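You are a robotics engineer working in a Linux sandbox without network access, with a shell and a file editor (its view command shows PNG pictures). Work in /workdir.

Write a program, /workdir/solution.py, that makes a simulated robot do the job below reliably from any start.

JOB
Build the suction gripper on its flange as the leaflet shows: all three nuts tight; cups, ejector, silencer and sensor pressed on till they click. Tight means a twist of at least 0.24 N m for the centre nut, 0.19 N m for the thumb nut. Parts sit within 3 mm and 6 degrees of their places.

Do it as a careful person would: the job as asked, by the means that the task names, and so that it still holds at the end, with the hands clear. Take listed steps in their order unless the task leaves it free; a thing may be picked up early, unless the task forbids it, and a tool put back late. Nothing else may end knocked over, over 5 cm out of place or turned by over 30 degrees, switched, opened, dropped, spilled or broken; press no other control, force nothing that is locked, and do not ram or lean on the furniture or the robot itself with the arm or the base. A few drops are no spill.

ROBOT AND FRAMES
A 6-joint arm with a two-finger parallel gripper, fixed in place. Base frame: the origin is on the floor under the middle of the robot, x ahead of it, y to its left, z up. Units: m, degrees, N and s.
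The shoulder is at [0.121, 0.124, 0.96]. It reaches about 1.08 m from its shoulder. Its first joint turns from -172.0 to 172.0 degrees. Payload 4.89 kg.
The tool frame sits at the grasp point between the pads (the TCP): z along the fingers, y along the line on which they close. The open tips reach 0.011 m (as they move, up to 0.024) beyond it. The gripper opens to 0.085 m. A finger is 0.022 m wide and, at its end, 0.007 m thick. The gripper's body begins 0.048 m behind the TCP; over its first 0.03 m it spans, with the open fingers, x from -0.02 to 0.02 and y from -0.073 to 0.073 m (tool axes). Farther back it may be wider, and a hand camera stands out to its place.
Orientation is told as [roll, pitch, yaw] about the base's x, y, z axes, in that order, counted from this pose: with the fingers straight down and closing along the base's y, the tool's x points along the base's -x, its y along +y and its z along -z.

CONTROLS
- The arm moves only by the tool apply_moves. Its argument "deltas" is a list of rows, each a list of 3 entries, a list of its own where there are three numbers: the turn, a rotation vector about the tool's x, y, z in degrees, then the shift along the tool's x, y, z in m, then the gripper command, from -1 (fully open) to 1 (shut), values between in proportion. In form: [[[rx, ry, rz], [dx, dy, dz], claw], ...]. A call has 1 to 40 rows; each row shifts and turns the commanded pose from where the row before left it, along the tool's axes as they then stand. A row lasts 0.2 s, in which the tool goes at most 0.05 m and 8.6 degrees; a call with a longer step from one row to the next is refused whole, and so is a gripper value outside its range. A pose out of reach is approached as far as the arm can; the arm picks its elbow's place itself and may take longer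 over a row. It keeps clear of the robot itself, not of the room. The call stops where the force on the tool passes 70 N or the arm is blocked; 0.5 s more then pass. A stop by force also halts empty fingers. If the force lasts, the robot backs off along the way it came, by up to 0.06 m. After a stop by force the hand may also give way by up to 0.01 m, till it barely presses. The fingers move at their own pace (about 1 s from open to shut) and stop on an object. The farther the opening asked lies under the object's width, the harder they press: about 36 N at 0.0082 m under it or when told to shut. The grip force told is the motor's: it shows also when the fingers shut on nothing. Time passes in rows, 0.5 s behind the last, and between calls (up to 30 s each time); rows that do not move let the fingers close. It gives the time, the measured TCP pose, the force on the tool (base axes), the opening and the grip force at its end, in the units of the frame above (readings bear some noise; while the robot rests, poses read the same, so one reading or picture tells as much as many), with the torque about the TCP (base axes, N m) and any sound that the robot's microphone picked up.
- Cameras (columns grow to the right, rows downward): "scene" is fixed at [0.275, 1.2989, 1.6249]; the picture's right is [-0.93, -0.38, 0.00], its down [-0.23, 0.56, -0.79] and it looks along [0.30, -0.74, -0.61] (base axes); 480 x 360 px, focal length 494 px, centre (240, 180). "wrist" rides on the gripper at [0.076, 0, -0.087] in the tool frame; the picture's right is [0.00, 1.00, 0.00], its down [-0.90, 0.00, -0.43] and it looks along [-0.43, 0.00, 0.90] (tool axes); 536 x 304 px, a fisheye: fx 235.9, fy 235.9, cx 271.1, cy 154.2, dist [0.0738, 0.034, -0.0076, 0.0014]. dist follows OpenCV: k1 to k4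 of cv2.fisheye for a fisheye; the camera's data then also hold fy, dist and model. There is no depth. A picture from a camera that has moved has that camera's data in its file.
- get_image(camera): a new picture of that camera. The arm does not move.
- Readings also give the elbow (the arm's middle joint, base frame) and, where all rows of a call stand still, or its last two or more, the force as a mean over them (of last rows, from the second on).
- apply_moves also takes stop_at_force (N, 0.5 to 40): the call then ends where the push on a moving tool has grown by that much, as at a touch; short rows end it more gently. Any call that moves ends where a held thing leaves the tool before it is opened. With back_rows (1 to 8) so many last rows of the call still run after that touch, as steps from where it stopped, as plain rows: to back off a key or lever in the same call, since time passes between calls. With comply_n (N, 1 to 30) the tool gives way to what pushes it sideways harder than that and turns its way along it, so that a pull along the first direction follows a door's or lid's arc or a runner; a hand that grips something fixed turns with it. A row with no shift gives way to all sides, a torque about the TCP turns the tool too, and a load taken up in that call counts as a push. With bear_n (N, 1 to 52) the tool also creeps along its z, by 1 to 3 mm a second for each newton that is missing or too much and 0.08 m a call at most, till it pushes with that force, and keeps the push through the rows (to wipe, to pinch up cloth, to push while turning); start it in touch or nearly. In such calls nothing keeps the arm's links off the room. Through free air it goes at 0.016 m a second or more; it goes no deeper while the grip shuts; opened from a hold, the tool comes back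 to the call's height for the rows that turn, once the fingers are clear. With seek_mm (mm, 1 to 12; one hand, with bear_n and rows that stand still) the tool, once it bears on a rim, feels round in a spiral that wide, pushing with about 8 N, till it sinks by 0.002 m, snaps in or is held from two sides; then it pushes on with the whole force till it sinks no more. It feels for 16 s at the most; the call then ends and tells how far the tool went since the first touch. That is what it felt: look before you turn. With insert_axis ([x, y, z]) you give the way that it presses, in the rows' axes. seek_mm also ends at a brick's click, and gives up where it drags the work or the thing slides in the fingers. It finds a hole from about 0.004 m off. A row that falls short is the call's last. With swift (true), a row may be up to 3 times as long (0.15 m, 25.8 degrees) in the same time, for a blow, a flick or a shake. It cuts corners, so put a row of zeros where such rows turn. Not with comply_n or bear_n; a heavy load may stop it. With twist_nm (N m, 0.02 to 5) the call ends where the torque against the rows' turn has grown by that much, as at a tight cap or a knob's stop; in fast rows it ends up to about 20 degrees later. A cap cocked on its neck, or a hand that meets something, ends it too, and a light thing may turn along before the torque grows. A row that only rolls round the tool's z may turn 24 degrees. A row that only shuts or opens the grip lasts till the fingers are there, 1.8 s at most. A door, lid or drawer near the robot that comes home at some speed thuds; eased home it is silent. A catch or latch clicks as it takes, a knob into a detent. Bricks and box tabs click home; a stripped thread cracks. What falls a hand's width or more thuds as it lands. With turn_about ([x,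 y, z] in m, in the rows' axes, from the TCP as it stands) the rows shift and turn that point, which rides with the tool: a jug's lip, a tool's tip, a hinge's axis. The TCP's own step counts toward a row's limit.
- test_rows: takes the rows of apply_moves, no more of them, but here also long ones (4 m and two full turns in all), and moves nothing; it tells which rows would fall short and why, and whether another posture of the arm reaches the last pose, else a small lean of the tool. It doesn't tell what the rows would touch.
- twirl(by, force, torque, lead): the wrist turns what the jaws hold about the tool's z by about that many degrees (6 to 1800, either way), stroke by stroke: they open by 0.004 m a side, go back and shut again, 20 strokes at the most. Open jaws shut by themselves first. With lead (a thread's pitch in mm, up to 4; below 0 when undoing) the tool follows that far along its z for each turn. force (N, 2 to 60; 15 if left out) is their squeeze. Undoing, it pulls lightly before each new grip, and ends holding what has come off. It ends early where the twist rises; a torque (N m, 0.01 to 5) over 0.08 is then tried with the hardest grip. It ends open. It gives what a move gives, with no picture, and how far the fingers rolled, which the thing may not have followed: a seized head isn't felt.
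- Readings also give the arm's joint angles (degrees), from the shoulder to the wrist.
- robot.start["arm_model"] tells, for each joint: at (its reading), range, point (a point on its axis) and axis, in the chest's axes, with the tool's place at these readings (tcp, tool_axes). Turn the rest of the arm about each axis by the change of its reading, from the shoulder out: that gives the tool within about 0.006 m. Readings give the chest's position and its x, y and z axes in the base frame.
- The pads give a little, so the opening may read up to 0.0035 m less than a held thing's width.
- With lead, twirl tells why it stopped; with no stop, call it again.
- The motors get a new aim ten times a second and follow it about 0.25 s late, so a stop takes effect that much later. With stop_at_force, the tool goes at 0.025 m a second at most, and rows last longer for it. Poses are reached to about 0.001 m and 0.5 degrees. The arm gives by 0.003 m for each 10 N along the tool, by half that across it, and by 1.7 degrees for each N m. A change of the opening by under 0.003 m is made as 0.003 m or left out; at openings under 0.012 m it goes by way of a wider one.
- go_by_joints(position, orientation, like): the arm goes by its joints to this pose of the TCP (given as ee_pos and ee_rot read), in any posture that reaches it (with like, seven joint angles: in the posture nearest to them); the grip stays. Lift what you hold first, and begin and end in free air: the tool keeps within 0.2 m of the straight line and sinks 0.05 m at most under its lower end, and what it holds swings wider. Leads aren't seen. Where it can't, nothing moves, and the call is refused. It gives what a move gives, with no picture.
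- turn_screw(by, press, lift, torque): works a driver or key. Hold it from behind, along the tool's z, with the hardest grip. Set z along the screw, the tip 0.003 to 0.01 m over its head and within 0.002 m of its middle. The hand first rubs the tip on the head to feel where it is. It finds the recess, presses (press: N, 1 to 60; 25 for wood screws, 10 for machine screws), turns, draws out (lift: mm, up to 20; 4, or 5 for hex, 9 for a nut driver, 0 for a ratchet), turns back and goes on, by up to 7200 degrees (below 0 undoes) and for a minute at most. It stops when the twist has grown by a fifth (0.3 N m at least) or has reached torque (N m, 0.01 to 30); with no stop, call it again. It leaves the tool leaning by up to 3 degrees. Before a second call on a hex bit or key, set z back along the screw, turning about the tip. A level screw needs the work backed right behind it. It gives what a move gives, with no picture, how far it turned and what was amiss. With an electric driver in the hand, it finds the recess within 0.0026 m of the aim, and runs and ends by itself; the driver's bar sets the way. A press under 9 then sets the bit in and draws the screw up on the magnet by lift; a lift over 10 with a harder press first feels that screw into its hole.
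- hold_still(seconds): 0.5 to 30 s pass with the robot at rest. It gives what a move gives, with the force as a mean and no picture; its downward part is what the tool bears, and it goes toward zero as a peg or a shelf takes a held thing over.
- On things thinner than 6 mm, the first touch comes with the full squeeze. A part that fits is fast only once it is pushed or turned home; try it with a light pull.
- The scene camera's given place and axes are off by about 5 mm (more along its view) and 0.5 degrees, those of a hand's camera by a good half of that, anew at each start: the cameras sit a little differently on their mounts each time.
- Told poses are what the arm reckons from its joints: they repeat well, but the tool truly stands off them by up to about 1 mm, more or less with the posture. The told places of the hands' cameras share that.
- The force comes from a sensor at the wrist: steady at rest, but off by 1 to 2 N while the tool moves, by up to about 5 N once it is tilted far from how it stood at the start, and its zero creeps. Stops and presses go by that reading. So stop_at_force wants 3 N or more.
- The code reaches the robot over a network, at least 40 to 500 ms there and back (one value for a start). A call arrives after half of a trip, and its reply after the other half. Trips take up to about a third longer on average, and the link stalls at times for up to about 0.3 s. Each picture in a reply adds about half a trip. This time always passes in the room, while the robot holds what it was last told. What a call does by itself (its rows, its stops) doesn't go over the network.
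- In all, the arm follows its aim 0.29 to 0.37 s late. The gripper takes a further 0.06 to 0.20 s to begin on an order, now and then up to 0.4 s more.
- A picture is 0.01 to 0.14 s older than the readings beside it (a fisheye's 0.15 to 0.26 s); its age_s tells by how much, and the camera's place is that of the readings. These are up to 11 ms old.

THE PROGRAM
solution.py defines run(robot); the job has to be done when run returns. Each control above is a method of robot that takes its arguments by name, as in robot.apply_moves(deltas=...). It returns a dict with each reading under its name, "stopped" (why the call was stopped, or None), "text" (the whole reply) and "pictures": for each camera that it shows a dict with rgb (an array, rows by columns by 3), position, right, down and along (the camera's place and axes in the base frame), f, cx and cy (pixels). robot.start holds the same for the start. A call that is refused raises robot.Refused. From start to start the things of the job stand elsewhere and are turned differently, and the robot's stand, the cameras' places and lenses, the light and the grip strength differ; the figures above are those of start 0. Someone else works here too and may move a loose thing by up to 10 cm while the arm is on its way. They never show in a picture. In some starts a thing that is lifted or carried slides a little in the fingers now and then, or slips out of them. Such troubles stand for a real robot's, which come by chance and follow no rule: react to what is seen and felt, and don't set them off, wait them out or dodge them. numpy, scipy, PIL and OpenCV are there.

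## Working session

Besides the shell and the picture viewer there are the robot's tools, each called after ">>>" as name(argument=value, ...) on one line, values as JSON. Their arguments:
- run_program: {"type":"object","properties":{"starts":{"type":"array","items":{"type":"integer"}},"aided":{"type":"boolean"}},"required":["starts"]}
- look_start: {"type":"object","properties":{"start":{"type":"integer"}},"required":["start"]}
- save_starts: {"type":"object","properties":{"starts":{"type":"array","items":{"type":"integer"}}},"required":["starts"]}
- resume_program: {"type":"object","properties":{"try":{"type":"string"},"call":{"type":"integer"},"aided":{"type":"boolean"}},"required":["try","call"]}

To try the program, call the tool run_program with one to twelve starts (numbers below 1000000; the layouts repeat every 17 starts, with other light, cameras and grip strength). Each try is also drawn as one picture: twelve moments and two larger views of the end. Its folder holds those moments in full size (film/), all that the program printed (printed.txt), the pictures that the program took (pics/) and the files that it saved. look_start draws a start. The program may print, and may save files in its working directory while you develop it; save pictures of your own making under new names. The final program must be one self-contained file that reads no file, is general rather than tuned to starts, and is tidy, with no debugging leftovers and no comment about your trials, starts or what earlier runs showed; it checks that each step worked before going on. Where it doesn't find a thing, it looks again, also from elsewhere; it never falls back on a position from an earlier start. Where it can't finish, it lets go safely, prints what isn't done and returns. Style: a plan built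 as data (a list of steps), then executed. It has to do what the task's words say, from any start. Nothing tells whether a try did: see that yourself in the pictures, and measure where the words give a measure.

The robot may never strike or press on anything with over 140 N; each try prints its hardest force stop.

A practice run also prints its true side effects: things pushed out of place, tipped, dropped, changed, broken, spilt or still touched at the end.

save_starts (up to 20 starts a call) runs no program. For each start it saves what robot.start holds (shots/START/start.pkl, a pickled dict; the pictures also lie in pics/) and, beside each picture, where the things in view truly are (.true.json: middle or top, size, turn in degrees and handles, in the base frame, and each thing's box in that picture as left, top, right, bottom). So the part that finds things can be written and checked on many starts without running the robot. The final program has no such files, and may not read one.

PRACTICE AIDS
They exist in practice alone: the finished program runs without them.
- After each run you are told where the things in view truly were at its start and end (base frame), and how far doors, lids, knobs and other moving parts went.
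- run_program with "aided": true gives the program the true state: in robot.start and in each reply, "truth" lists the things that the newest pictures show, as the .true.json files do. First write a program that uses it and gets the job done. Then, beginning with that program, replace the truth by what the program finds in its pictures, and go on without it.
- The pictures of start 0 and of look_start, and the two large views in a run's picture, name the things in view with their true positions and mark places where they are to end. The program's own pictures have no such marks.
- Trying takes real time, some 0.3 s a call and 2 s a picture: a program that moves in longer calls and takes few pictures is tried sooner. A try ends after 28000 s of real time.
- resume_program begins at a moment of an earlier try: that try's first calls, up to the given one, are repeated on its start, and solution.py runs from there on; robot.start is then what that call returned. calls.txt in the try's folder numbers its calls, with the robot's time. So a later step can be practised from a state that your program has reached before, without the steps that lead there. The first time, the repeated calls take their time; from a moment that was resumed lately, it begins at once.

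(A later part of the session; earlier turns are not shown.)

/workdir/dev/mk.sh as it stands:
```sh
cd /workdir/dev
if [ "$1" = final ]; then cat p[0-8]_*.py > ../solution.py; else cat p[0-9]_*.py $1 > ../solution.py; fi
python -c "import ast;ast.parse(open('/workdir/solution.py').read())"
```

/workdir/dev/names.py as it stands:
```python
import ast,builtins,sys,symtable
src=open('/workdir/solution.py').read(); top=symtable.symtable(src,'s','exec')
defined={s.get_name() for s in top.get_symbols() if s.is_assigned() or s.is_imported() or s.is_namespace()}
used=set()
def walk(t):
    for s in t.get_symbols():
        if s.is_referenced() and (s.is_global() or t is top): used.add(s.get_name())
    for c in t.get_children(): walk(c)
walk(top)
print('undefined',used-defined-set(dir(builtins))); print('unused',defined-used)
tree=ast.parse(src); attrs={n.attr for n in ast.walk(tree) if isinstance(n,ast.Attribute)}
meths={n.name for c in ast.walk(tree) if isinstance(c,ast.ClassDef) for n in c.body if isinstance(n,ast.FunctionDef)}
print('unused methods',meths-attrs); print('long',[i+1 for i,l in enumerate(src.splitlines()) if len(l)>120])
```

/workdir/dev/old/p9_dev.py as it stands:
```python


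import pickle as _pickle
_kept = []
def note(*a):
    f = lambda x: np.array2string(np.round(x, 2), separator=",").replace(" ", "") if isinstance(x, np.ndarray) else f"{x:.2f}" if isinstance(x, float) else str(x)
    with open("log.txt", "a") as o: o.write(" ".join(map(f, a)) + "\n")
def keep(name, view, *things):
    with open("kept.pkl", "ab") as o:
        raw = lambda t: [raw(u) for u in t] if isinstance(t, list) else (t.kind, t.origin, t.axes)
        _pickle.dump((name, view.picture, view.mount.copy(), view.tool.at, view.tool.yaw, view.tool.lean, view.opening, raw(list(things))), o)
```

```bash
cd /workdir; cat dev/p4_room.py dev/p5_hand.py
```

```text
# ---------------------------------------------------------------- planning

ROUGH_BENCH_HEIGHT = 740.0
TRAVEL_HEIGHT, WAY_GAP = 95.0, 12.0
LINK_RADIUS, PAD_DEPTH = 60.0, 5.0
LEANS = range(-64, 45, 4)
TOO_COSTLY = 60.0


def bounds(thing):
    hull = thing.world(thing.shape.hull)
    return Block("grey", *np.stack([hull.min(0), hull.max(0)], 1))


def least_gap(blocks, points, far=40.0):
    low, high = np.min([b.low for b in blocks], 0) - far, np.max([b.high for b in blocks], 0) + far
    near = points[((points > low) & (points < high)).all(1)]
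    return min(far, *(block.distance(near).min() for block in blocks)) if len(near) else far


def by_cost(options):
    """The options that are worth having, cheapest first; each begins with its cost."""
    return sorted((option for option in options if option[0] < TOO_COSTLY), key=lambda option: option[0])


@dataclass(frozen=True, eq=False)
class Grasp:
    """The hand comes down at the entry; that is beside the pose where something overhangs the part."""
    pose: Pose
    entry: Pose
    grip: Grip
    opening: float
    cost: float


class Room:
    """What stands where, and the poses and ways that keep clear of it."""

    def __init__(self, reach):
        self.reach, self.level = reach, ROUGH_BENCH_HEIGHT
        self.fixed, self.loose, self.to_come, self.lost_at = [], [], [], []
        self.clutter = np.empty((0, 3))

    @property
    def flange(self):
        return self.fixed[0]

    @property
    def things(self):
        return self.fixed + self.loose

    def lose(self, part):
        """The part is not where it was thought to be."""
        self.loose = [other for other in self.loose if other is not part]
        self.lost_at.append(np.r_[part.middle[:2], self.level])

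    def undersides(self, also=()):
        return [thing.points[thing.shape.points[:, 2] < 0.1] for thing in [*self.fixed, *also]
                if thing.kind in ("beam", "cross arm")]

    def covered(self, part, also=()):
        return any(underside[0, 2] > part.middle[2] and cdist(part.points[::5, :2], underside[:, :2]).min() < 5
                   for underside in self.undersides(also))

    def obstacles(self, but=(), also=(), from_above=True):
        """Points on all things. For a hand from above, what overhangs the bench counts all the way down."""
        points = [self.clutter] + [thing.points for thing in [*self.things, *also] if thing not in but]
        for underside in self.undersides(also) if from_above else ():
            points += [underside - drop * Z for drop in np.arange(9, underside[0, 2] - self.level, 9)]
        return np.concatenate(points)

    def gaps(self, pose, fingers, points, load=None):
        """The least gap at the fingers, and at the rest of the arm with its load; None out of reach."""
        posture = self.reach.posture(pose)
        if posture is None:
            return None
        local = pose.local(points[apart(points, pose.at) < 330])
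        links = np.concatenate([np.linspace(a, b, 8) for a, b in zip(posture[1], posture[1][1:])])
        tall = points[points[:, 2] > links[:, 2].min() - 100]
        body = min(least_gap(HAND_BLOCKS + ([] if load is None else [bounds(load)]), local),
                   min(pose.world(block.hull)[:, 2].min() for block in HAND_BLOCKS) - self.level,
                   cdist(links, tall).min(initial=links[:, 2].min() - self.level) - LINK_RADIUS)
        return least_gap(fingers, local), body

    def crowding(self, pose, opening, points, load=None):
        """A cost that grows as the hand comes near other things."""
        gaps = self.gaps(pose, finger_blocks(round(opening)), points, load)
        if not gaps or not self.reach.posture(pose.shifted(55 * Z), spare=4):
            return np.inf
        fingers, body = gaps
        return (max(0, 8 - fingers) * 0.5 + max(0, 3 - fingers) * 6 + max(0, 20 - body) * 0.2 + max(0, 6 - body) * 6
                + abs(self.reach.posture(pose)[0]) / 90)

    # Ways

    def hover(self, pose, fingers, load):
        """The lowest pose straight above from which the hand can go sideways."""
        points, best = self.obstacles(), pose
        for rise in range(20, 150, 10):
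            gaps = self.gaps(pose.shifted(rise * Z), fingers, points, load)
            if gaps is None:
                break
            best = pose.shifted(rise * Z)
            if min(gaps) > WAY_GAP + 2 and best.at[2] > self.level + TRAVEL_HEIGHT:
                break
        return best

    def route(self, start, goal, fingers, load):
        """Corners of a way to the goal: the first that keeps clear, or else the roomiest."""
        points = self.obstacles()
        best, best_gap = None, 3.0
        for path in self.ways(start, goal):
            poses = [pose for a, b in zip([start] + path, path) for pose in a.steps_to(b, 15)]
            if all(self.reach.posture(pose, spare=2) for pose in poses):
                gap = np.inf
                for pose in poses[:-1]:
                    gap = min(gap, *(self.gaps(pose, fingers, points, load) or [gap]))
                    if gap <= best_gap:
                        break
                if gap > WAY_GAP:
                    return path
                if gap > best_gap:
                    best, best_gap = path, gap
        if best is None:
            raise Trouble("there is no clear way")
        return best

    def ways(self, start, goal):
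        yield [goal]
        for rise in (0, 25, 50, 90, 140):
            height = max(start.at[2], goal.at[2]) + rise
            a, b = (pose.shifted((height - pose.at[2]) * Z) for pose in (start, goal))
            yield [a, b, goal]
            inner_a, inner_b = (replace(pose, at=self.drawn_in(pose.at)) for pose in (a, b))
            yield [inner_a, inner_b, goal]
            yield [a, inner_a, inner_b, b, goal]

    def drawn_in(self, point):
        """The point brought toward the robot, to where the hand can turn freely."""
        radius = apart(point, self.reach.base)
        return point + unit((point - self.reach.base) * (1, 1, 0)) * (np.clip(radius - 100, 450, 680) - radius)

    def viewpoint(self, target, distance, yaw, slant=23.0, lean=0.0, past=()):
        """A pose from which the camera sees the target past some things; the sight line slants from the fingers."""
        points, facing, options = self.obstacles(), self.reach.facing(target), []
        yaws = [(yaw, 0), (facing, 5)] + [(facing + way, 60) for way in (-90, 90, 160)]
        for more, (way, cost), farther in product(range(0, 50, 8), yaws, (0, 50, 110)):
            pose = Pose(np.zeros(3), way, lean + more)
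            eye = target - (distance + farther) * pose.axes @ turn(Y, -slant) @ Z
            hidden = any(thing.hides(target[None], eye)[0] for thing in past)
            options.append((cost + more + farther / 4 + 200 * hidden,
                            self.reach.unwound(pose.shifted(eye - pose.world(CAMERA_AT)))))
        for _, pose in sorted(options, key=lambda option: option[0]):
            if min(self.gaps(pose, FINGER_SWEEP, points) or [0]) > WAY_GAP + 2:
                return pose
        raise Trouble("there is no place to look from")

    # Grasps

    def holds(self, part, grips, leans):
        """Every way of having the part between the pads, with a cost for the way itself."""
        for rank, grip in enumerate(grips):
            closing = np.cross(Z, part.axes[:, 2]) if grip.across is None else part.axes @ grip.across
            if grip.across is None and abs(part.axes[2, 2]) > 0.9:
                yaws = self.reach.facing(part.origin) + np.arange(0, 360, 15)
            elif abs(closing[2]) < 0.25:
                yaws = bearing(closing) + np.array([-90, 90])
            else:
                continue
            tip, centre = tip_reach(grip.width), part.world(grip.centre)
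            floor = part.world(part.shape.hull)[:, 2].min()
            for yaw, lean in product(yaws, leans):
                pose = Pose(np.zeros(3), yaw, lean)
                pose = pose.shifted(centre - pose.world((np.clip(lean / 6, -6, 6), 0, tip - PAD_DEPTH)))
                lowest = pose.world([(x, 0, tip) for x in (-11, 11)])[:, 2].min()
                pose = pose.shifted(max(0.0, floor + 1.0 - lowest) * Z)
                if pose.local(centre)[2] < tip - 0.5:
                    yield self.reach.unwound(pose), grip, 10 * bool(rank or lean) + 2 * rank + abs(lean) / 8

    def grasps(self, part, holds, most, also=()):
        """The cheapest grasps among these holds, for a hand from above; further things may be thought to be there."""
        if self.covered(part, also):
            return []
        points, best = self.obstacles([part], also), []
        for pose, grip, cost in sorted(holds, key=lambda hold: hold[2]):
            if len(best) < most or cost < best[-1].cost:
                options = by_cost((cost + more + self.crowding(pose, opening, points), opening)
                                  for opening, more in ((grip.width + 13, 0), (grip.width + 7, 2)))
                best += [Grasp(pose, pose, grip, opening, total) for total, opening in options[:1]]
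                best = sorted(best, key=lambda grasp: grasp.cost)[:most]
        return best

    def straight_holds(self, part):
        """Holds of an upright part from straight above, in the grip to mount it with."""
        return self.holds(part, SORTS[part.kind].grips[:1], [0]) if part.upright else []

    def straight_grasp(self, part, also=()):
        return next(iter(self.grasps(part, self.straight_holds(part), 1, also)), None)

    def side_grasps(self, part, holds):
        """Grasps in which the leaning hand comes down beside the part and then goes in level."""
        filled, bare, found = self.obstacles([part]), self.obstacles([part], from_above=False), []
        for pose, grip, cost in holds:
            opening, load = grip.width + 10, part.seen_from(pose)
            entry = pose.shifted(-60 * unit(pose.axes[:, 2] * (1, 1, 0)) + 3 * Z)
            if abs(pose.lean) >= 24 and pose.lean % 8 == 0 and not self.covered(load.carried_by(entry)):
                cost += self.crowding(entry, opening, filled, load)
                if cost < TOO_COSTLY:
                    cost += max(self.crowding(on_way, opening, bare) for on_way in entry.steps_to(pose, 12))
                    found.append(Grasp(pose, entry, grip, opening, cost))
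        return sorted((grasp for grasp in found if grasp.cost < TOO_COSTLY), key=lambda grasp: grasp.cost)

    # Setting down

    def placings(self, load, place, opening, period, points):
        """Costs and poses, cheapest first, that bring the load to the place, turned by any multiple of the period."""
        poses = (Pose.of(np.zeros(3), turn(Z, spin) @ place.axes @ load.axes.T) for spin in np.arange(0, 360, period))
        poses = (self.reach.unwound(pose.shifted(place.middle - pose.world(load.middle))) for pose in poses)
        return by_cost((self.crowding(pose, opening, points), pose) for pose in poses)

    def free_spots(self, part, count=6):
        """Places for the part (cost, spot, turn): roomy, near, within easy reach and off what is going to be built."""
        spots = ground_grid(self.flange.origin, self.flange.axes, 400, 170, 10).reshape(-1, 3)
        taken = np.concatenate([self.obstacles([part])] + [seat.points for seat in self.to_come])
        low, tall = KDTree(taken[:, :2]), KDTree(taken[taken[:, 2] > self.level + 55, :2])
        outline = (part.points - part.middle)[np.linspace(0, len(part.points) - 1, 24, dtype=int)]
        spins = np.arange(0, 180, 15 if part.shape.radius > 40 else 180)
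        room = np.array([low.query((spots[:, None] + outline @ turn(Z, spin).T)[..., :2])[0].min(1) for spin in spins])
        costs = (np.maximum(0, 45 - room.max(0)) ** 2 / 40 + 20 * np.maximum(0, 12 - room.max(0))
                 + np.maximum(0, 95 - tall.query(spots[:, :2])[0]) ** 2 / 40 + apart(spots, part.middle) / 40
                 + np.maximum(0, abs(apart(spots, self.reach.base) - 600) - 180) / 4)
        best = []
        for _ in range(count):
            i = costs.argmin()
            best.append((costs[i], spots[i] * (1, 1, 0), spins[room[:, i].argmax()] * Z))
            costs[apart(spots, spots[i]) < 70] = np.inf
        return best

    def swings(self, part, tilt):
        """Holds from which a turn about the pads brings the part to that tilt, each with the part as it then is."""
        for pose, grip, cost in self.holds(part, SORTS[part.kind].grips, LEANS):
            for swing in {tilt - part.tilt, part.tilt - tilt}:
                swung = part.moved(0, swing * pose.axes[:, 1])
                if LEANS[0] <= pose.lean - swing <= LEANS[-1] and abs(swung.tilt - tilt) < 3:
                    yield pose, grip, cost, swung

    def handy(self, part, points):
        """Whether the part can be taken well from where it is, to be mounted or else to be raised."""
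        holds = self.straight_holds(part) if part.upright else self.swings(part, part.next_tilt)
        return any(self.crowding(pose, grip.width + 13, points) < (6 if part.upright else 15)
                   for pose, grip, *_ in holds)

    def setting_down(self, load, axes, opening, spots, points):
        """Costs and poses that set the load down with these axes, where it can be taken again to good effect."""
        for cost, spot, spin in spots:
            place = resting(load.kind, turn(spin) @ axes, self.level).moved(spot)
            for crowding, pose in self.placings(load, place, opening, 180 if load.shape.radius > 40 else 15, points):
                if self.handy(load.carried_by(pose), points):
                    yield cost - spots[0][0] + crowding, pose
                    break

    def relaying(self, part):
        """A grasp and a pose that bring the part to a free spot, nearer to upright if that can be done; or None."""
        spots, points = self.free_spots(part), self.obstacles([part])
        for tilt in dict.fromkeys((part.next_tilt, part.tilt)):
            swung = {pose: (grip, cost, thing) for pose, grip, cost, thing in self.swings(part, tilt)}
            holds = [(pose, grip, cost) for pose, (grip, cost, _) in swung.items()]
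            for grasp in self.grasps(part, holds, 8) or self.side_grasps(part, holds):
                load, axes = part.seen_from(grasp.pose), swung[grasp.pose][2].axes
                for _, pose in by_cost(self.setting_down(load, axes, grasp.opening, spots, points)):
                    return grasp, pose
        return None


# ------------------------------------------------------------------ the hand

class Hand:
    """Speaks to the robot. It keeps track of the pose that it was last told, of its load and of what was heard."""

    def __init__(self, robot, room):
        self.robot, self.room = robot, room
        self.mount = np.zeros(6)
        self.asked = FULL_OPENING
        self.load = self.grasp = None
        self.heard = ""
        self.read(robot.start)
        self.aim_at, self.aim_axes = self.at, self.axes

    def read(self, reply):
        self.at = 1e3 * np.array(reply["ee_pos"], float)
        self.axes = Rotation.from_euler("xyz", reply["ee_rot"], degrees=True).as_matrix() @ FINGERS_DOWN
        self.opening = 1e3 * reply["gripper_width"]
        self.heard += f" {reply.get('heard') or ''}"
        joints = reply["joint angles"]
        self.pose = Pose.of(self.at, self.axes, joints[0] - joints[-1])

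    @property
    def claw(self):
        return 1 - 2 * self.asked / FULL_OPENING

    @property
    def aim(self):
        return Pose.of(self.aim_at, self.aim_axes, self.pose.yaw)

    @property
    def clicked(self):
        return "snap" in self.heard or "click" in self.heard

    @property
    def held(self):
        return self.load.carried_by(self)

    @property
    def fingers(self):
        """The space that the fingers may take up on a way."""
        return FINGER_SWEEP if self.load is None else finger_blocks(round(self.opening))

    def world(self, p):
        return np.asarray(p, float) @ self.axes.T + self.at

    def local(self, p):
        return (p - self.at) @ self.axes

    def call(self, control, free=False, **arguments):
        """Runs a control and tells why it stopped, if it did. Readings scatter, so a free move only nudges the aim."""
        try:
            reply = getattr(self.robot, control)(**arguments)
        except self.robot.Refused as refusal:
            self.aim_at, self.aim_axes = self.at, self.axes
            raise Trouble(f"a move was refused: {refusal}") from refusal
        self.read(reply)
        gain = 0.5 if free and not reply["stopped"] and np.linalg.norm(self.at - self.aim_at) < 1.5 else 1.0
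        twist = Rotation.from_matrix(self.axes @ self.aim_axes.T).as_rotvec(degrees=True)
        self.aim_at = self.aim_at + gain * (self.at - self.aim_at)
        self.aim_axes = turn(twist, 0.6 * gain if free else gain) @ self.aim_axes
        if self.load is not None and not self.fits(self.grasp.grip):
            fallen, self.load = self.held, None
            self.room.lose(fallen)
            raise Trouble(f"the {fallen.kind} slipped out of the fingers")
        return reply["stopped"]

    def fits(self, grip):
        """Whether the opening is that of this grip; soft parts give."""
        return 0.65 * grip.width - 1 < self.opening < grip.width + 2.5

    def row_to(self, pose):
        spin = Rotation.from_matrix(self.aim_axes.T @ pose.axes).as_rotvec(degrees=True)
        shift = (pose.at - self.aim_at) @ self.aim_axes
        self.aim_at, self.aim_axes = pose.at, pose.axes
        return [spin.tolist(), (shift / 1e3).tolist(), self.claw]

    def roll(self, angles, **options):
        """A row for each turn about the fingers' axis."""
        rows = [[[0.0, 0.0, angle], [0.0] * 3, self.claw] for angle in angles]
        return self.call("apply_moves", free=not options, deltas=rows, **options)

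    def rest(self, rows, **options):
        return self.roll([0.0] * rows, **options)

    def move(self, *path, step=45.0, **options):
        """Goes through the poses in straight lines, and tells why it stopped, if it did."""
        poses = []
        for a, b in zip((self.pose,) + path, path):
            poses += poses[-1:] + a.steps_to(b, step)
        for first in range(0, len(poses), 40):
            rows = [self.row_to(pose) for pose in poses[first:first + 40]]
            stopped = self.call("apply_moves", free=True, deltas=rows, **options)
            if stopped:
                return stopped
        return None

    def travel(self, goal):
        stopped = self.move(*self.room.route(self.pose, goal, self.fingers, self.load))
        if stopped:
            raise Trouble(f"the way was cut short: {stopped}")

    def hover(self, pose):
        return self.room.hover(pose, self.fingers, self.load)

    def rise(self, **options):
        stopped = self.move(self.hover(self.pose), step=20, **options)
        if stopped:
            raise Trouble(f"rising was cut short: {stopped}")

    def touch(self, pose, beyond=4.0):
        """Goes down to a pose where a touch is due, gently at the end; tells whether there was one."""
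        return bool(self.move(pose.shifted(4 * Z), step=5, stop_at_force=5)
                    or self.move(pose.shifted(-beyond * Z), step=1.5, stop_at_force=4))

    def ask_opening(self, opening):
        """The fingers go there during the next move."""
        self.asked = float(np.clip(opening, 0, FULL_OPENING))

    def await_fingers(self):
        if abs(self.opening - self.asked) > 2.5:
            self.rest(4)

    def set_opening(self, opening):
        self.ask_opening(opening)
        self.rest(1)

    def look(self, target, distance, yaw=None, **aim):
        """A picture is older than its readings, so the arm rests a moment before it."""
        self.ask_opening(FULL_OPENING)
        self.travel(self.room.viewpoint(target, distance, self.pose.yaw if yaw is None else yaw, **aim))
        self.rest(1)
        picture = self.robot.get_image(camera="wrist")["pictures"]["wrist"]
        return View(picture, self.mount, self.pose, round(self.opening))

    def overview(self):
        return View(self.robot.get_image(camera="scene")["pictures"]["scene"])

    def grip(self, part, grasp):
        """Closes the fingers on the part, which they bring to the middle and square to the pads."""
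        self.ask_opening(grasp.opening)
        self.travel(self.hover(grasp.entry))
        self.await_fingers()
        way = [grasp.pose] if grasp.entry is grasp.pose else [grasp.entry, grasp.pose]
        if self.move(*way, step=5, stop_at_force=6) and np.linalg.norm(self.at - grasp.pose.at) > 2:
            self.move(replace(grasp.entry, at=np.r_[grasp.entry.at[:2], self.at[2] + 3]), step=10)
            raise Trouble(f"the fingers met something at the {part.kind}")
        self.set_opening(0)
        self.grasp = grasp
        self.room.loose = [other for other in self.room.loose if other is not part]
        if not self.fits(grasp.grip):
            self.room.lose(part)
            self.set_opening(grasp.opening)
            self.move(grasp.entry, step=10)
            raise Trouble(f"the {part.kind} was not between the fingers")
        load = part.seen_from(self)
        load = load.moved(-load.world(grasp.grip.centre)[1] * Y)
        if grasp.grip.across is not None:
            skew = wrap(90 - bearing(load.axes @ grasp.grip.across), 180)
            load = load.moved(0, skew * Z, load.world(grasp.grip.centre))
        if load.shape.round and part.upright:
            load = load.moved(0, load.axes[:, 2] * bearing(X @ load.axes))
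        self.load = load

    def take(self, part, grasp):
        self.grip(part, grasp)
        if grasp.entry is not grasp.pose:
            self.move(grasp.pose.shifted(3 * Z), grasp.entry, step=5, stop_at_force=8)
        self.rise()

    def let_go(self):
        self.load = None
        self.set_opening(self.grasp.opening)
        self.rise()

    def set_down(self, pose):
        self.travel(self.hover(pose))
        self.touch(pose)
        put = self.held
        self.room.loose.append(resting(put.kind, put.axes, self.room.level).moved(put.middle * (1, 1, 0)))
        self.let_go()

    def recover(self):
        """Leaves the hand clear and empty: what it holds goes back on the bench."""
        self.rest(4)
        if self.load is None:
            self.set_opening(max(self.asked, self.opening + 6))
            self.rise()
            return
        self.rise(stop_at_force=25)
        room, held = self.room, self.held
        puts = by_cost(room.setting_down(self.load, held.axes, self.grasp.opening, room.free_spots(held),
                                         room.obstacles()))
        self.set_down(puts[0][1] if puts else self.grasp.entry)
```

```bash
cd /workdir; cat dev/p6_job.py dev/p9_dev.py
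```

```text
# ----------------------------------------------------------------- the plan

@dataclass(frozen=True)
class Step:
    """One part goes onto the part of an earlier step; its seat is told in that part's frame."""
    title: str
    kind: str
    onto: str
    seat: tuple
    entry: float            # the height over its seat at which it first meets its mate
    finish: str = "lower"   # or "screw", "press"
    torque: float = 0.0     # the least twist that counts as tight, N m
    pitch: float = 0.0

    def seat_on(self, built):
        return Thing(self.kind, built[self.onto].world(self.seat), built[self.onto].axes)


ENDS = {"left": -1, "right": 1}
CORNERS = [(end, side, sign) for end in ENDS for side, sign in (("far", 1), ("near", -1))]
PIN_DEPTH, SLEEVE_HEIGHT, SENSOR_DEPTH, SILENCER_DEPTH = 14.0, 24.0, 12.0, 7.0

PLAN = [
    *[Step(f"{end} pin", "pin", "flange", (PIN_X * sign, 0, BLOCK_TOP - PIN_DEPTH), PIN_DEPTH)
      for end, sign in ENDS.items()],
    Step("beam", "beam", "flange", (0, 0, BLOCK_TOP), STUD_TOP - BLOCK_TOP),
    Step("centre nut", "centre nut", "beam", (0, 0, BEAM_THICK), STUD_TOP - BLOCK_TOP - BEAM_THICK,
         "screw", torque=0.24, pitch=1.25),
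    *[Step(f"{end} cross arm", "cross arm", "beam", (GROOVE_X * sign, 0, GROOVE_FLOOR), BEAM_STUD_TOP - GROOVE_FLOOR)
      for end, sign in ENDS.items()],
    *[Step(f"{end} thumb nut", "thumb nut", f"{end} cross arm", (0, 0, ARM_THICK),
           BEAM_STUD_TOP - GROOVE_FLOOR - ARM_THICK, "screw", torque=0.19, pitch=1.0) for end in ENDS],
    *[Step(f"{side} {end} sleeve", "sleeve", f"{end} cross arm", (0, POST_Y * sign, ARM_THICK), POST_TOP - ARM_THICK)
      for end, side, sign in CORNERS],
    *[Step(f"{side} {end} cup", "cup", f"{side} {end} sleeve", (0, 0, SLEEVE_HEIGHT),
           POST_TOP - ARM_THICK - SLEEVE_HEIGHT, "press") for end, side, _ in CORNERS],
    Step("sensor", "sensor", "beam", (-SOCKET_X, 0, BEAM_THICK - SENSOR_DEPTH), SENSOR_DEPTH, "press"),
    Step("ejector", "ejector", "beam", (SOCKET_X, 0, BEAM_THICK), NIPPLE_TOP - BEAM_THICK, "press"),
    Step("silencer", "silencer", "ejector", (0, 0, EJECTOR_TOP - SILENCER_DEPTH), SILENCER_DEPTH, "press"),
]


# ------------------------------------------------------------------ looking

LEDGES = (BASE_TOP, BLOCK_TOP + BEAM_THICK, BLOCK_TOP, NEST_TOP, BLOCK_TOP + GROOVE_FLOOR + ARM_THICK)


class Scout:
    """Finds the flange and the parts, and keeps the room up to date."""

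    def __init__(self, hand, wanted):
        self.hand, self.room, self.wanted = hand, hand.room, wanted

    def flange_hints(self):
        """Likely places of the flange: by the scene camera first, then by looking round with the hand's."""
        reach, height = self.room.reach, (self.room.level + 20) * Z
        yield from flange_guesses(self.hand.overview(), ground_grid(400 * X + height, np.eye(3), 800, 1200, 5), 5)[:3]
        for way in (0, 35, -35, 70, -70):
            spot = reach.base * (1, 1, 0) + turn(Z, way) @ X * 600 + height
            view = self.hand.look(spot, 430, reach.facing(spot))
            yield from flange_guesses(view, ground_grid(spot, np.eye(3), 400, 400, 5), 5)[:1]

    def find_flange(self):
        """The flange, its y pointing away from the robot, and the view that shows it."""
        room = self.room
        for hint in self.flange_hints():
            view = self.hand.look(hint, 240, room.reach.facing(hint), slant=20)
            closer = flange_guesses(view, ground_grid(hint, np.eye(3), 150, 150, 3), 3)
            flange = Thing("flange", np.r_[(closer[0] if len(closer) else hint)[:2], room.level])
            flange = align(flange, [view], [], 18, 1.5, np.arange(0, 180, 4))
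            flange = refine(flange, [view], [], ON_BENCH + slides((Z, 5)))
            if support(flange, [view]) > PLAUSIBLE:
                return flange.moved(0, 180 * Z * (flange.axes[:, 1] @ (flange.origin - room.reach.base) < 0)), view
        raise GiveUp("the flange was not found")

    def feel_level(self, flange):
        """The bench's height, by a touch on the flange's stud."""
        hand = self.hand
        over = self.room.reach.unwound(Pose(flange.world((0, 0, STUD_TOP + tip_reach(0) + 16)), flange.yaw + 90))
        hand.set_opening(0)
        hand.travel(over)
        felt = hand.move(over.shifted(-32 * Z), step=2, stop_at_force=4)
        level = hand.at[2] - tip_reach(0) - STUD_TOP
        hand.move(over.shifted(60 * Z))
        if not felt:
            raise Trouble("the flange's stud was not felt")
        return level

    def survey(self, shift=0):
        """Two rows of pictures over the part of the bench round the flange."""
        flange = self.room.flange
        return [self.hand.look(flange.world((side * (x + shift), y + shift / 2, 0)), 290, flange.yaw + 90,
                               slant=20, lean=5)
                for side, y in ((1, -110), (-1, 140)) for x in range(-400, 401 - shift, 200)]

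    def work_area(self):
        return self.room.flange.world((0, 60, 0)), 540, 340

    def get_bearings(self):
        """Finds the flange, calibrates the hand's camera on it and takes stock of the bench."""
        hand, room = self.hand, self.room
        flange, first = self.find_flange()
        views = [first] + [hand.look(flange.world((0, 0, 40)), 170, flange.yaw + way, slant=15) for way in (0, 180, 90)]
        flange = calibrate(flange, views, hand.mount)
        room.level = flange.origin[2] = self.feel_level(flange)
        room.fixed = [calibrate(flange, views, hand.mount)]
        wide = self.survey()
        flange = refine(room.flange, views + wide, [], ON_BENCH, (4, 3, 2, 2, 1.5, 1.5), mount=hand.mount)
        room.fixed = [flange, replace(flange, kind="nest")]
        room.fixed.append(Search(wide, room.fixed, flange.axes, *self.work_area()).leaflet())
        self.take_stock(wide, *self.work_area())

    def take_stock(self, views, centre, half_x, half_y):
        """Brings what is known of a patch of the bench up to date with these views."""
        room, axes, doubtful = self.room, self.room.flange.axes, []

        def within(points):
            return (abs((points - centre) @ axes[:, :2]) < (half_x, half_y)).all(-1)

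        for part in [part for part in room.loose if within(part.middle)]:
            others = around(room.things, part)
            near = [view for view in showing(views, part.middle, things=others)
                    if view.unhidden(part.points, others).mean() > 0.5]
            if near:
                score, fit = max((settled(part.moved(0, end * Z), near, others) for end in SORTS[part.kind].alike),
                                 key=lambda fit: fit[0])
                part.origin, part.axes = fit.origin, fit.axes
                if score < PLAUSIBLE:
                    room.loose.remove(part)
                    doubtful.append((score, part))
        search = Search(views, room.things, axes, centre, half_x, half_y)
        for kind, sort in SORTS.items():
            room.loose += search.find(kind, self.missing(kind), [np.eye(3)])
        for kind, sort in SORTS.items():
            room.loose += search.find(kind, self.missing(kind), sort.fallen)
        for score, part in doubtful:
            if self.missing(part.kind) and score > FAINT and not any(overlap(part, other) for other in room.loose):
                room.loose.append(part)
                search.blank([part])
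            elif self.missing(part.kind):
                room.lose(part)
        room.clutter = np.concatenate([room.clutter[~within(room.clutter)], search.clutter()])

    def missing(self, kind):
        return self.wanted[kind] - sum(part.kind == kind for part in self.room.loose)

    def search_round(self, place):
        flange = self.room.flange
        views = [self.hand.look(place + flange.axes @ (side * 70, -20, 0), 290, flange.yaw + 90, slant=12)
                 for side in SIDES]
        self.take_stock(views, place, 220, 180)

    def search_work(self, kind):
        """Looks under the work from all sides, and on top of it."""
        room, flange = self.room, self.room.flange
        views = [self.hand.look(flange.world((side * 90, 0, 0)), 230, flange.yaw + 90 + side * way, slant=35)
                 for side, way in ((-1, 90), (-1, 0), (1, 0), (1, 90))]
        self.take_stock(views, flange.origin, 260, 180)
        for height in LEDGES:
            search = SearchOnTop(views, room.things, flange.axes, flange.origin + height * Z, 150, 90)
            room.loose += search.find(kind, self.missing(kind), [np.eye(3), *SORTS[kind].fallen])

    def search_for(self, kind):
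        """Looks ever more widely till a part of this kind is known."""
        wider = [lambda: self.take_stock(self.survey(), *self.work_area()), lambda: self.search_work(kind),
                 lambda: self.take_stock(self.survey(100), *self.work_area())]
        while self.missing(kind) == self.wanted[kind]:
            if self.room.lost_at:
                self.search_round(self.room.lost_at.pop())
            elif wider:
                wider.pop(0)()
            else:
                raise GiveUp(f"no {kind} was found")

    def confirm(self, part):
        """The part as it is seen from close by; None if it is no longer there."""
        room = self.room
        grasp = room.straight_grasp(part)
        view = self.hand.look(part.middle, 165 + 0.4 * part.shape.radius, grasp and grasp.pose.yaw, past=room.fixed)
        self.take_stock([view], np.r_[part.middle[:2], room.level], *[70 + part.shape.radius] * 2)
        return next((seen for seen in room.loose if seen.kind == part.kind and apart(seen.middle, part.middle) < 12),
                    None)

    def sight(self, kind):
        """The handiest loose part of this kind, just seen from close by."""
        room = self.room
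        for _ in range(6):
            self.search_for(kind)
            part = self.confirm(min((part for part in room.loose if part.kind == kind),
                                    key=lambda part: 20 * part.tilt + apart(part.middle, room.flange.origin)))
            if part:
                return part
        raise Trouble(f"the {kind} is never where it was last seen")

    def measure(self, part):
        """Corrects, in place, a mounted part that has some play."""
        view = self.hand.look(part.middle, 140 + 0.6 * part.shape.radius, part.yaw + 90 * (part.kind == "beam"))
        others = around(self.room.things, part)
        fit = refine(part, [view], others, slides((X, 2), (Y, 2)) + spins((Z, 2)), (5, 3, 2, 1.5))
        if part.kind == "beam":
            fit = right_way_round(fit, [view], others)
        if edge_support(fit, [view], others) > 0.5:
            part.origin, part.axes = fit.origin, fit.axes


# ------------------------------------------------------------------ the work

ATTEMPTS = 6
CARRIERS = ("beam", "cross arm")
SEATED = 2.2            # the most that a part's top may stand off its due height
ASTRAY = 7.0            # how far beside its seat a part may be when it finds a hole
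TORQUE_MARGIN = 1.5


class Fitter:
    """Carries out the steps."""

    def __init__(self, robot, plan):
        self.plan = plan
        self.room = Room(Reach(robot.start))
        self.hand = Hand(robot, self.room)
        self.scout = Scout(self.hand, Counter(step.kind for step in plan))
        self.built = {}
        self.tight = False

    def persist(self, title, action):
        """Repeats the action till it tells of success, and clears the hand after each trouble."""
        troubled = False
        for _ in range(ATTEMPTS):
            try:
                if troubled:
                    self.hand.recover()
                troubled = False
                if action():
                    return
            except Trouble as trouble:
                print(f"{title}: {trouble}")
                troubled = True
        raise GiveUp(f"all attempts at the {title} failed")

    def prepare(self):
        self.scout.get_bearings()
        self.built["flange"] = self.room.flange
        seats = dict(self.built)
        for step in self.plan:
            seats[step.title] = step.seat_on(seats)
        self.room.to_come = [seats[step.title] for step in self.plan]
        return True

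    def carry_out(self, step):
        seat, vacant = step.seat_on(self.built), True

        def attempt():
            nonlocal vacant
            if vacant:
                self.make_room(step)
                self.fetch(step.kind)
                vacant = False
                self.put_on(step, seat)
            vacant = not self.verify(step, seat)
            return not vacant

        self.persist(step.title, attempt)
        self.built[step.title] = seat
        self.scout.wanted[step.kind] -= 1
        if step.kind in CARRIERS or step.finish == "screw":
            carrier = seat if step.kind in CARRIERS else self.built[step.onto]
            self.persist(step.title, lambda: self.scout.measure(carrier) or True)

    def leave(self):
        """Ends with the hand empty, open and well above the work."""
        for _ in range(2):
            try:
                self.hand.recover()
                self.hand.ask_opening(FULL_OPENING)
                self.hand.move(self.hand.pose.shifted(60 * Z))
                return
            except Trouble as trouble:
                print(f"leaving: {trouble}")

    # Getting a part

    def relay(self, part):
        """Moves the part to where it is handier; tells whether there was a way to."""
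        way = self.room.relaying(part)
        if way:
            self.hand.take(part, way[0])
            self.hand.set_down(way[1])
        return bool(way)

    def make_room(self, step):
        """Moves out the parts that would be hard to take once the beam and the cross arms are over them."""
        room = self.room
        for part in list(room.loose) if step.kind in CARRIERS else ():
            last = max(i for i, later in enumerate(self.plan) if later.kind == part.kind)
            by_then = room.to_come[self.plan.index(step):last]
            if part in room.loose and any(seat.kind in CARRIERS for seat in around(by_then, part, 40)):
                now, then = room.straight_grasp(part), room.straight_grasp(part, by_then)
                if not then or then.cost > max(7, now.cost + 1):
                    seen = self.scout.confirm(part)
                    if seen:
                        self.relay(seen)

    def fetch(self, kind):
        """Ends holding a part of this kind upright, in the grip to mount it with."""
        for moves in range(5):
            part = self.scout.sight(kind)
            grasp = self.room.straight_grasp(part)
            if grasp and grasp.cost < 14 + 15 * moves or not self.relay(part):
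                if not grasp:
                    raise Trouble(f"there is no way to take the {kind}")
                self.hand.take(part, grasp)
                return
        raise Trouble(f"the {kind} could not be set down for a good grip")

    # Mounting it

    def put_on(self, step, seat):
        hand, room = self.hand, self.room
        self.tight, hand.heard = False, ""
        hand.grasp = replace(hand.grasp, opening=hand.grasp.grip.width + 10)
        period = 90 if seat.shape.round else SORTS[step.kind].period
        options = room.placings(hand.load, seat, hand.grasp.opening, period, room.obstacles())
        if not options:
            raise Trouble("there is no room for the hand at the seat")
        over = options[0][1].shifted((step.entry + 10) * Z)
        hand.travel(hand.hover(over.shifted(-17 * Z)))
        hand.move(over, step=15)
        self.lower(step, seat)
        if step.finish == "press" and not hand.clicked:
            hand.rest(8, bear_n=28)
        if step.finish == "screw":
            self.tighten(step)
        room.fixed.append(seat)
        hand.let_go()

    def lower(self, step, seat):
        """Lowers the load onto its mate, and feels for the hole where it stops short."""
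        hand = self.hand
        enough = {"lower": 1.5, "screw": step.entry - 3, "press": step.entry - 4}[step.finish]

        def gap():
            return hand.held.origin[2] - seat.origin[2]

        hand.move(hand.aim.shifted(-(gap() + 2) * Z), step=2.5, stop_at_force=6)
        for _ in range(3):
            before = gap()
            if before < enough or hand.clicked:
                break
            hand.rest(3, bear_n=12, seek_mm=5)
            if apart(hand.held.origin, seat.origin) > ASTRAY:
                raise Trouble(f"the {step.kind} does not find its seat")
            if gap() > before - 1 and not seat.shape.round:
                hand.roll([0.7] * 3 + [-0.7] * 6 + [0.7] * 3, bear_n=8)
        if gap() > step.entry - 2.5 and not hand.clicked:
            raise Trouble(f"the {step.kind} does not go on")
        if gap() < -SEATED and not hand.clicked:
            raise Trouble(f"the {step.kind} went past its seat")

    def tighten(self, step):
        """Spins the nut down; the jaws let go of it between strokes."""
        self.hand.load = None
        for _ in range(5):
            stopped = self.hand.call("twirl", by=1800, torque=TORQUE_MARGIN * step.torque, lead=step.pitch)
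            if stopped:
                self.tight = "rose to the torque" in stopped and "crack" not in self.hand.heard
                return

    # Checking it

    def feel(self, step, seat, push=0):
        """Sets the finger tips on the part, and tells how high it stood over its seat; None if it is not there."""
        hand, room, sort = self.hand, self.room, SORTS[step.kind]
        grasp = room.straight_grasp(seat)
        if not grasp:
            raise Trouble("there is no room for the hand at the seat")
        top = replace(grasp.pose, at=seat.world((0, 0, sort.top + tip_reach(sort.straddle))))
        hand.ask_opening(sort.straddle)
        hand.travel(hand.hover(top.shifted(max(0, step.entry - 15) * Z)))
        hand.await_fingers()
        felt = hand.touch(top)
        height = hand.at[2] - top.at[2]
        if felt and push:
            hand.rest(10, bear_n=push)
        hand.rise()
        return height if felt and height > -SEATED else None

    def home(self, step, height):
        return height < SEATED and {"lower": True, "screw": self.tight, "press": self.hand.clicked}[step.finish]

    def verify(self, step, seat):
        """Whether the part sits home and fast. If not, the seat is left vacant for another attempt."""
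        room = self.room
        room.fixed = [thing for thing in room.fixed if thing is not seat] + [seat]
        height = self.feel(step, seat)
        if height is not None and height < step.entry - 2 and not self.home(step, height) and step.finish != "screw":
            self.feel(step, seat, push=32 if step.finish == "press" else 10)
            height = self.feel(step, seat)
        if height is not None and self.home(step, height):
            return True
        room.fixed.remove(seat)
        if height is not None:
            self.take_off(step, seat.moved(height * Z))
        elif self.scout.missing(step.kind) and not room.lost_at:
            room.lose(seat)
        return False

    def take_off(self, step, part):
        """Takes a part that sits badly off its mate and puts it back on the bench."""
        hand = self.hand
        grasp = self.room.straight_grasp(part)
        if not grasp:
            raise Trouble(f"the {step.kind} sits badly and cannot be reached")
        hand.grip(part, grasp)
        if step.finish == "screw":
            load, hand.load = hand.load, None
            for _ in range(4):
                if hand.call("twirl", by=-1800, torque=2 * TORQUE_MARGIN * step.torque, lead=-step.pitch):
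                    break
            hand.set_opening(0)
            hand.load = load
        hand.recover()


def run(robot):
    fitter = Fitter(robot, PLAN)
    try:
        fitter.persist("survey of the bench", fitter.prepare)
        for step in PLAN:
            fitter.carry_out(step)
        print("The gripper is built.")
    except GiveUp as reason:
        print(f"Stopped: {reason}.")
        print("Not done:", ", ".join(step.title for step in PLAN if step.title not in fitter.built))
    fitter.leave()


import pickle as _pickle, functools as _ft, traceback as _tb
_now = [0.0]
def _fmt(x):
    if isinstance(x, np.ndarray): return np.array2string(np.round(x, 1), separator=",").replace(" ", "")
    if isinstance(x, float): return f"{x:.2f}"
    if isinstance(x, Thing): return f"<{x.kind} {_fmt(x.origin)} t{x.tilt}>"
    if isinstance(x, Step): return x.title
    if isinstance(x, Pose): return f"<P {_fmt(x.at)} y{x.yaw:.0f} L{x.lean:.0f}>"
    if isinstance(x, Grasp): return f"<G L{x.pose.lean:.0f} c{x.cost:.0f}{' SIDE' * (x.entry is not x.pose)}>"
    return str(x)
def note(*a):
    with open("log.txt", "a") as o: o.write(f"{_now[0]:.0f} " + " ".join(map(_fmt, a)) + "\n")
def _wrap(cls, name, before=None, after=None):
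    f = getattr(cls, name)
    @_ft.wraps(f)
    def g(self, *a, **k):
        if before: before(self, *a, **k)
        r = f(self, *a, **k)
        if after: after(self, r, *a, **k)
        return r
    setattr(cls, name, g)
def _read(self, r, reply):
    _now[0] = reply["time_s"]; self.reply = reply
    if reply.get("heard"): note("    heard", reply["heard"])
    s = reply.get("stopped")
    if s and not any(k in s for k in ("it sank and bears", "changed by as much", "rose to the torque")): note("    stopped", s[:150])
def _called(self, r, control, free=False, **k):
    if control == "twirl" or "bear_n" in k:
        note("   ", control if control == "twirl" else "seek" if "seek_mm" in k else f"bear{k['bear_n']}", self.at - self._was, "w", self.opening, "F", np.array(self.reply["ft_force"]), self.reply.get("fingers rolled", ""), (r or "")[:30])
def _keep(self, view, *a, **k):
    raw = lambda t: [raw(u) for u in t] if isinstance(t, list) else (t.kind, t.origin.copy(), t.axes.copy())
    with open("kept.pkl", "ab") as o:
        _pickle.dump((_now[0], view.picture, view.mount.copy(), view.tool.at, view.tool.yaw, view.tool.lean, view.opening, raw([self.room.loose, self.room.fixed]), self.room.clutter, self.room.level), o)
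    self._view = view
_wrap(Hand, "read", after=_read)
_wrap(Hand, "call", before=lambda s, *a, **k: setattr(s, "_was", s.at), after=_called)
_wrap(Hand, "look", after=_keep)
_wrap(Hand, "grip", after=lambda s, r, p, g: note("  grip", p.kind, g, "w", s.opening, "off", s.local(g.pose.at)))
_wrap(Hand, "set_down", before=lambda s, p: note("  set_down", s.load.kind, p))
_wrap(Hand, "recover", before=lambda s: note("  RECOVER", s.load))
_wrap(Room, "lose", before=lambda s, p: note("  LOSE", p))
_wrap(Scout, "get_bearings", after=lambda s, r: note("flange", s.room.flange, s.hand.mount, {k: s.missing(k) for k in SORTS if s.missing(k)}))
_wrap(Scout, "confirm", before=lambda s, p: setattr(s, "_o", p.origin.copy()), after=lambda s, r, p: note("  confirm", p.kind, r, *((r.origin - s._o, support(r, [s.hand._view], around(s.room.things, r))) if r else ())))
_wrap(Scout, "search_round", before=lambda s, p: note("  LOOK ROUND", p))
_wrap(Scout, "search_work", before=lambda s, k: note("  LOOK UNDER"))
_wrap(Scout, "survey", before=lambda s, *a: note("  survey", *a))
_wrap(Scout, "measure", before=lambda s, p: setattr(s, "_o", (p.origin.copy(), p.yaw)), after=lambda s, r, p: note("  measure", p.kind, p.origin - s._o[0], p.yaw - s._o[1]))
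_wrap(Fitter, "carry_out", before=lambda s, st: note("STEP", st))
_wrap(Fitter, "lower", after=lambda s, r, st, seat: note("  lowered", s.hand.held.origin - seat.origin, "w", s.hand.opening))
_wrap(Fitter, "feel", after=lambda s, r, st, seat, **k: note("  feel", st.kind, r, k or ""))
_wrap(Fitter, "take_off", before=lambda s, st, p: note("  TAKE OFF", p))
_print = print
def print(*a):
    note("PRINT", *a); _print(*a)
```

```bash
cd /workdir; cat dev/sub.py; sh dev/mk.sh; python dev/names.py; ls runs | tail -5
```

```text
def sub(fn,*pairs):
    s=open(fn).read()
    for a,b in pairs:
        assert s.count(a)>=1,(fn,a)
        s=s.replace(a,b)
    open(fn,'w').write(s)
undefined set()
unused {'run', 'POST_Y', '_tb', 'PIN_X', 'SLEEVE_HEIGHT', '_', 'PIN_DEPTH', 'POST_TOP', 'BEAM_STUD_TOP'}
unused methods {'__init__'}
long [1859, 1862, 1866, 1875, 1876, 1880, 1882]
009_start27
009_start29
009_start32
010_start25
010_start32
```

>>> run_program(starts=[25,18,19,20])

```text
start 25: the program ran to its end; ended at 1363 s after 456 calls; force stops 0; side effects: none; picture: runs/011_start25/film.png
truly, at the start (base frame, m): dowel pin middle [0.429, 0.108, 0.754], turned 164.0 degrees; dowel pin middle [0.684, 0.246, 0.754], turned -31.0 degrees; gripper beam middle [0.729, 0.222, 0.757], turned -90.0 degrees; cross arm middle [0.622, 0.511, 0.762], turned 91.0 degrees; spacer sleeve middle [0.488, 0.31, 0.752], turned 10.0 degrees; spacer sleeve middle [0.56, 0.321, 0.752], turned -54.0 degrees; cross arm middle [0.639, 0.39, 0.762], turned 76.0 degrees; spacer sleeve middle [0.649, 0.462, 0.752], turned -95.0 degrees; spacer sleeve middle [0.82, 0.502, 0.752], turned -113.0 degrees; centre nut middle [0.66, 0.092, 0.751], turned 34.0 degrees; thumb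 nut middle [0.514, 0.471, 0.748], turned 154.0 degrees; suction cup middle [0.582, 0.074, 0.753], turned -90.0 degrees; suction cup middle [0.518, 0.125, 0.753], turned 115.0 degrees; thumb nut middle [0.539, 0.569, 0.748], turned -162.0 degrees; suction cup middle [0.784, 0.0, 0.753], turned 94.0 degrees; suction cup middle [0.485, 0.253, 0.753], turned 148.0 degrees
truly, at the end (base frame, m): gripper beam middle [0.585, 0.236, 0.801], turned -90.0 degrees; cross arm middle [0.585, 0.131, 0.817], turned 90.0 degrees; spacer sleeve middle [0.635, 0.341, 0.819], turned 124.0 degrees; spacer sleeve middle [0.536, 0.341, 0.819], turned -105.0 degrees; cross arm middle [0.585, 0.341, 0.817], turned 90.0 degrees; spacer sleeve middle [0.634, 0.13, 0.819], turned -122.0 degrees; spacer sleeve middle [0.535, 0.131, 0.819], turned -140.0 degrees; centre nut middle [0.584, 0.236, 0.811], turned 5.0 degrees; thumb nut middle [0.585, 0.341, 0.815], turned 81.0 degrees; suction cup middle [0.635, 0.13, 0.844], turned -11.0 degrees; suction cup middle [0.535, 0.341, 0.844], turned 123.0 degrees; thumb nut middle [0.585, 0.131, 0.815], turned 127.0 degrees; suction cup middle [0.535, 0.131, 0.844], turned 104.0 degrees; suction cup middle [0.635, 0.341, 0.844], turned 132.0 degrees; vacuum ejector middle [0.585, 0.176, 0.817], turned 90.0 degrees; silencer middle [0.585, 0.176, 0.84], turned 100.0 degrees
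near right sleeve: there is no clear way
near right sleeve: there is no clear way
The gripper is built.

start 18: the program ran to its end; ended at 1400 s after 427 calls; force stops 0; side effects: none; picture: runs/011_start18/film.png
truly, at the start (base frame, m): gripper beam middle [0.74, 0.377, 0.757], turned 92.0 degrees; cross arm middle [0.595, 0.464, 0.762], turned -96.0 degrees; spacer sleeve middle [0.679, 0.37, 0.752], turned -117.0 degrees; spacer sleeve middle [0.561, 0.387, 0.752], turned -66.0 degrees; cross arm middle [0.741, 0.567, 0.762], turned -109.0 degrees; spacer sleeve middle [0.502, 0.398, 0.752], turned -89.0 degrees; spacer sleeve middle [0.451, 0.557, 0.752], turned -30.0 degrees; centre nut middle [0.577, 0.663, 0.751], turned -35.0 degrees; thumb nut middle [0.485, 0.633, 0.748], turned -121.0 degrees; suction cup middle [0.508, 0.333, 0.753], turned 120.0 degrees; suction cup middle [0.508, -0.028, 0.753], turned -74.0 degrees; thumb nut middle [0.483, 0.491, 0.748], turned 102.0 degrees; suction cup middle [0.506, 0.085, 0.753], turned 3.0 degrees; suction cup middle [0.611, 0.169, 0.753], turned 16.0 degrees; vacuum ejector middle [0.589, -0.064, 0.757], turned -104.0 degrees; silencer middle [0.561, 0.082, 0.752], turned -169.0 degrees
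truly, at the end (base frame, m): gripper beam middle [0.635, 0.286, 0.801], turned -90.0 degrees; cross arm middle [0.636, 0.39, 0.817], turned -90.0 degrees; spacer sleeve middle [0.684, 0.181, 0.819], turned 153.0 degrees; spacer sleeve middle [0.685, 0.39, 0.819], turned -99.0 degrees; cross arm middle [0.634, 0.181, 0.817], turned -90.0 degrees; spacer sleeve middle [0.586, 0.39, 0.819], turned -87.0 degrees; spacer sleeve middle [0.584, 0.182, 0.819], turned -27.0 degrees; centre nut middle [0.635, 0.285, 0.811], turned 115.0 degrees; thumb nut middle [0.634, 0.181, 0.815], turned 164.0 degrees; suction cup middle [0.686, 0.39, 0.844], turned 96.0 degrees; suction cup middle [0.584, 0.181, 0.844], turned -55.0 degrees; thumb nut middle [0.636, 0.391, 0.815], turned 38.0 degrees; suction cup middle [0.684, 0.181, 0.844], turned 10.0 degrees; suction cup middle [0.586, 0.391, 0.844], turned 102.0 degrees; vacuum ejector middle [0.635, 0.226, 0.817], turned 89.0 degrees; silencer middle [0.635, 0.226, 0.84], turned -164.0 degrees
The gripper is built.

start 19: the program ran to its end; ended at 1327 s after 419 calls; force stops 0; side effects: none; picture: runs/011_start19/film.png
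truly, at the start (base frame, m): dowel pin middle [0.512, 0.073, 0.754], turned -97.0 degrees; dowel pin middle [0.476, 0.157, 0.754], turned 74.0 degrees; gripper beam middle [0.729, 0.209, 0.757], turned -100.0 degrees; cross arm middle [0.713, 0.433, 0.762], turned 64.0 degrees; spacer sleeve middle [0.71, 0.647, 0.752], turned -81.0 degrees; spacer sleeve middle [0.514, 0.45, 0.752], turned 162.0 degrees; cross arm middle [0.804, 0.524, 0.762], turned 85.0 degrees; spacer sleeve middle [0.676, 0.583, 0.752], turned -70.0 degrees; spacer sleeve middle [0.447, 0.323, 0.752], turned 11.0 degrees; centre nut middle [0.447, 0.47, 0.751], turned 167.0 degrees; thumb nut middle [0.594, 0.332, 0.748], turned 71.0 degrees; suction cup middle [0.789, -0.006, 0.753], turned -112.0 degrees; suction cup middle [0.798, 0.048, 0.753], turned -75.0 degrees; thumb nut middle [0.588, 0.392, 0.748], turned 110.0 degrees; suction cup middle [0.469, -0.156, 0.753], turned 83.0 degrees; suction cup middle [0.444, -0.02, 0.753], turned -117.0 degrees
truly, at the end (base frame, m): gripper beam middle [0.585, 0.236, 0.801], turned -91.0 degrees; cross arm middle [0.586, 0.342, 0.817], turned 89.0 degrees; spacer sleeve middle [0.534, 0.132, 0.819], turned -114.0 degrees; spacer sleeve middle [0.536, 0.342, 0.819], turned 128.0 degrees; cross arm middle [0.584, 0.131, 0.817], turned 90.0 degrees; spacer sleeve middle [0.633, 0.131, 0.819], turned -105.0 degrees; spacer sleeve middle [0.636, 0.341, 0.819], turned -17.0 degrees; centre nut middle [0.584, 0.236, 0.811], turned 104.0 degrees; thumb nut middle [0.583, 0.131, 0.815], turned 56.0 degrees; suction cup middle [0.634, 0.131, 0.844], turned -101.0 degrees; suction cup middle [0.636, 0.341, 0.844], turned -69.0 degrees; thumb nut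 middle [0.586, 0.341, 0.815], turned -18.0 degrees; suction cup middle [0.534, 0.132, 0.844], turned 137.0 degrees; suction cup middle [0.536, 0.342, 0.844], turned -95.0 degrees; vacuum ejector middle [0.584, 0.176, 0.817], turned 90.0 degrees; silencer middle [0.584, 0.176, 0.84], turned 172.0 degrees
The gripper is built.

start 20: the program ran to its end; ended at 1378 s after 455 calls; force stops 0; side effects: none; picture: runs/011_start20/film.png
truly, at the start (base frame, m): dowel pin middle [0.535, 0.126, 0.754], turned -169.0 degrees; dowel pin middle [0.646, 0.178, 0.754], turned 72.0 degrees; gripper beam middle [0.451, 0.26, 0.757], turned 96.0 degrees; cross arm middle [0.77, 0.326, 0.762], turned -81.0 degrees; spacer sleeve middle [0.622, 0.385, 0.752], turned 119.0 degrees; spacer sleeve middle [0.573, 0.49, 0.752], turned -177.0 degrees; cross arm middle [0.686, 0.631, 0.762], turned 103.0 degrees; spacer sleeve middle [0.717, 0.556, 0.752], turned -116.0 degrees; spacer sleeve middle [0.524, 0.421, 0.752], turned -22.0 degrees; centre nut middle [0.581, 0.442, 0.751], turned 120.0 degrees; thumb nut middle [0.441, 0.454, 0.748], turned 81.0 degrees; suction cup middle [0.766, 0.246, 0.753], turned 19.0 degrees; suction cup middle [0.853, 0.006, 0.753], turned -113.0 degrees; thumb nut middle [0.431, 0.724, 0.748], turned 160.0 degrees; suction cup middle [0.637, -0.087, 0.753], turned -150.0 degrees; suction cup middle [0.622, 0.117, 0.753], turned -168.0 degrees
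truly, at the end (base frame, m): gripper beam middle [0.585, 0.285, 0.801], turned -90.0 degrees; cross arm middle [0.586, 0.389, 0.817], turned -90.0 degrees; spacer sleeve middle [0.633, 0.18, 0.819], turned 110.0 degrees; spacer sleeve middle [0.635, 0.388, 0.819], turned 151.0 degrees; cross arm middle [0.584, 0.18, 0.817], turned 90.0 degrees; spacer sleeve middle [0.533, 0.18, 0.819], turned -147.0 degrees; spacer sleeve middle [0.536, 0.389, 0.819], turned -63.0 degrees; centre nut middle [0.584, 0.285, 0.811], turned -1.0 degrees; thumb nut middle [0.585, 0.39, 0.815], turned 13.0 degrees; suction cup middle [0.636, 0.389, 0.844], turned 12.0 degrees; suction cup middle [0.534, 0.18, 0.844], turned -101.0 degrees; thumb nut middle [0.584, 0.18, 0.815], turned 83.0 degrees; suction cup middle [0.634, 0.18, 0.844], turned -126.0 degrees; suction cup middle [0.536, 0.389, 0.844], turned -113.0 degrees; vacuum ejector middle [0.584, 0.225, 0.817], turned -90.0 degrees; silencer middle [0.584, 0.225, 0.84], turned -55.0 degrees
The gripper is built.
```

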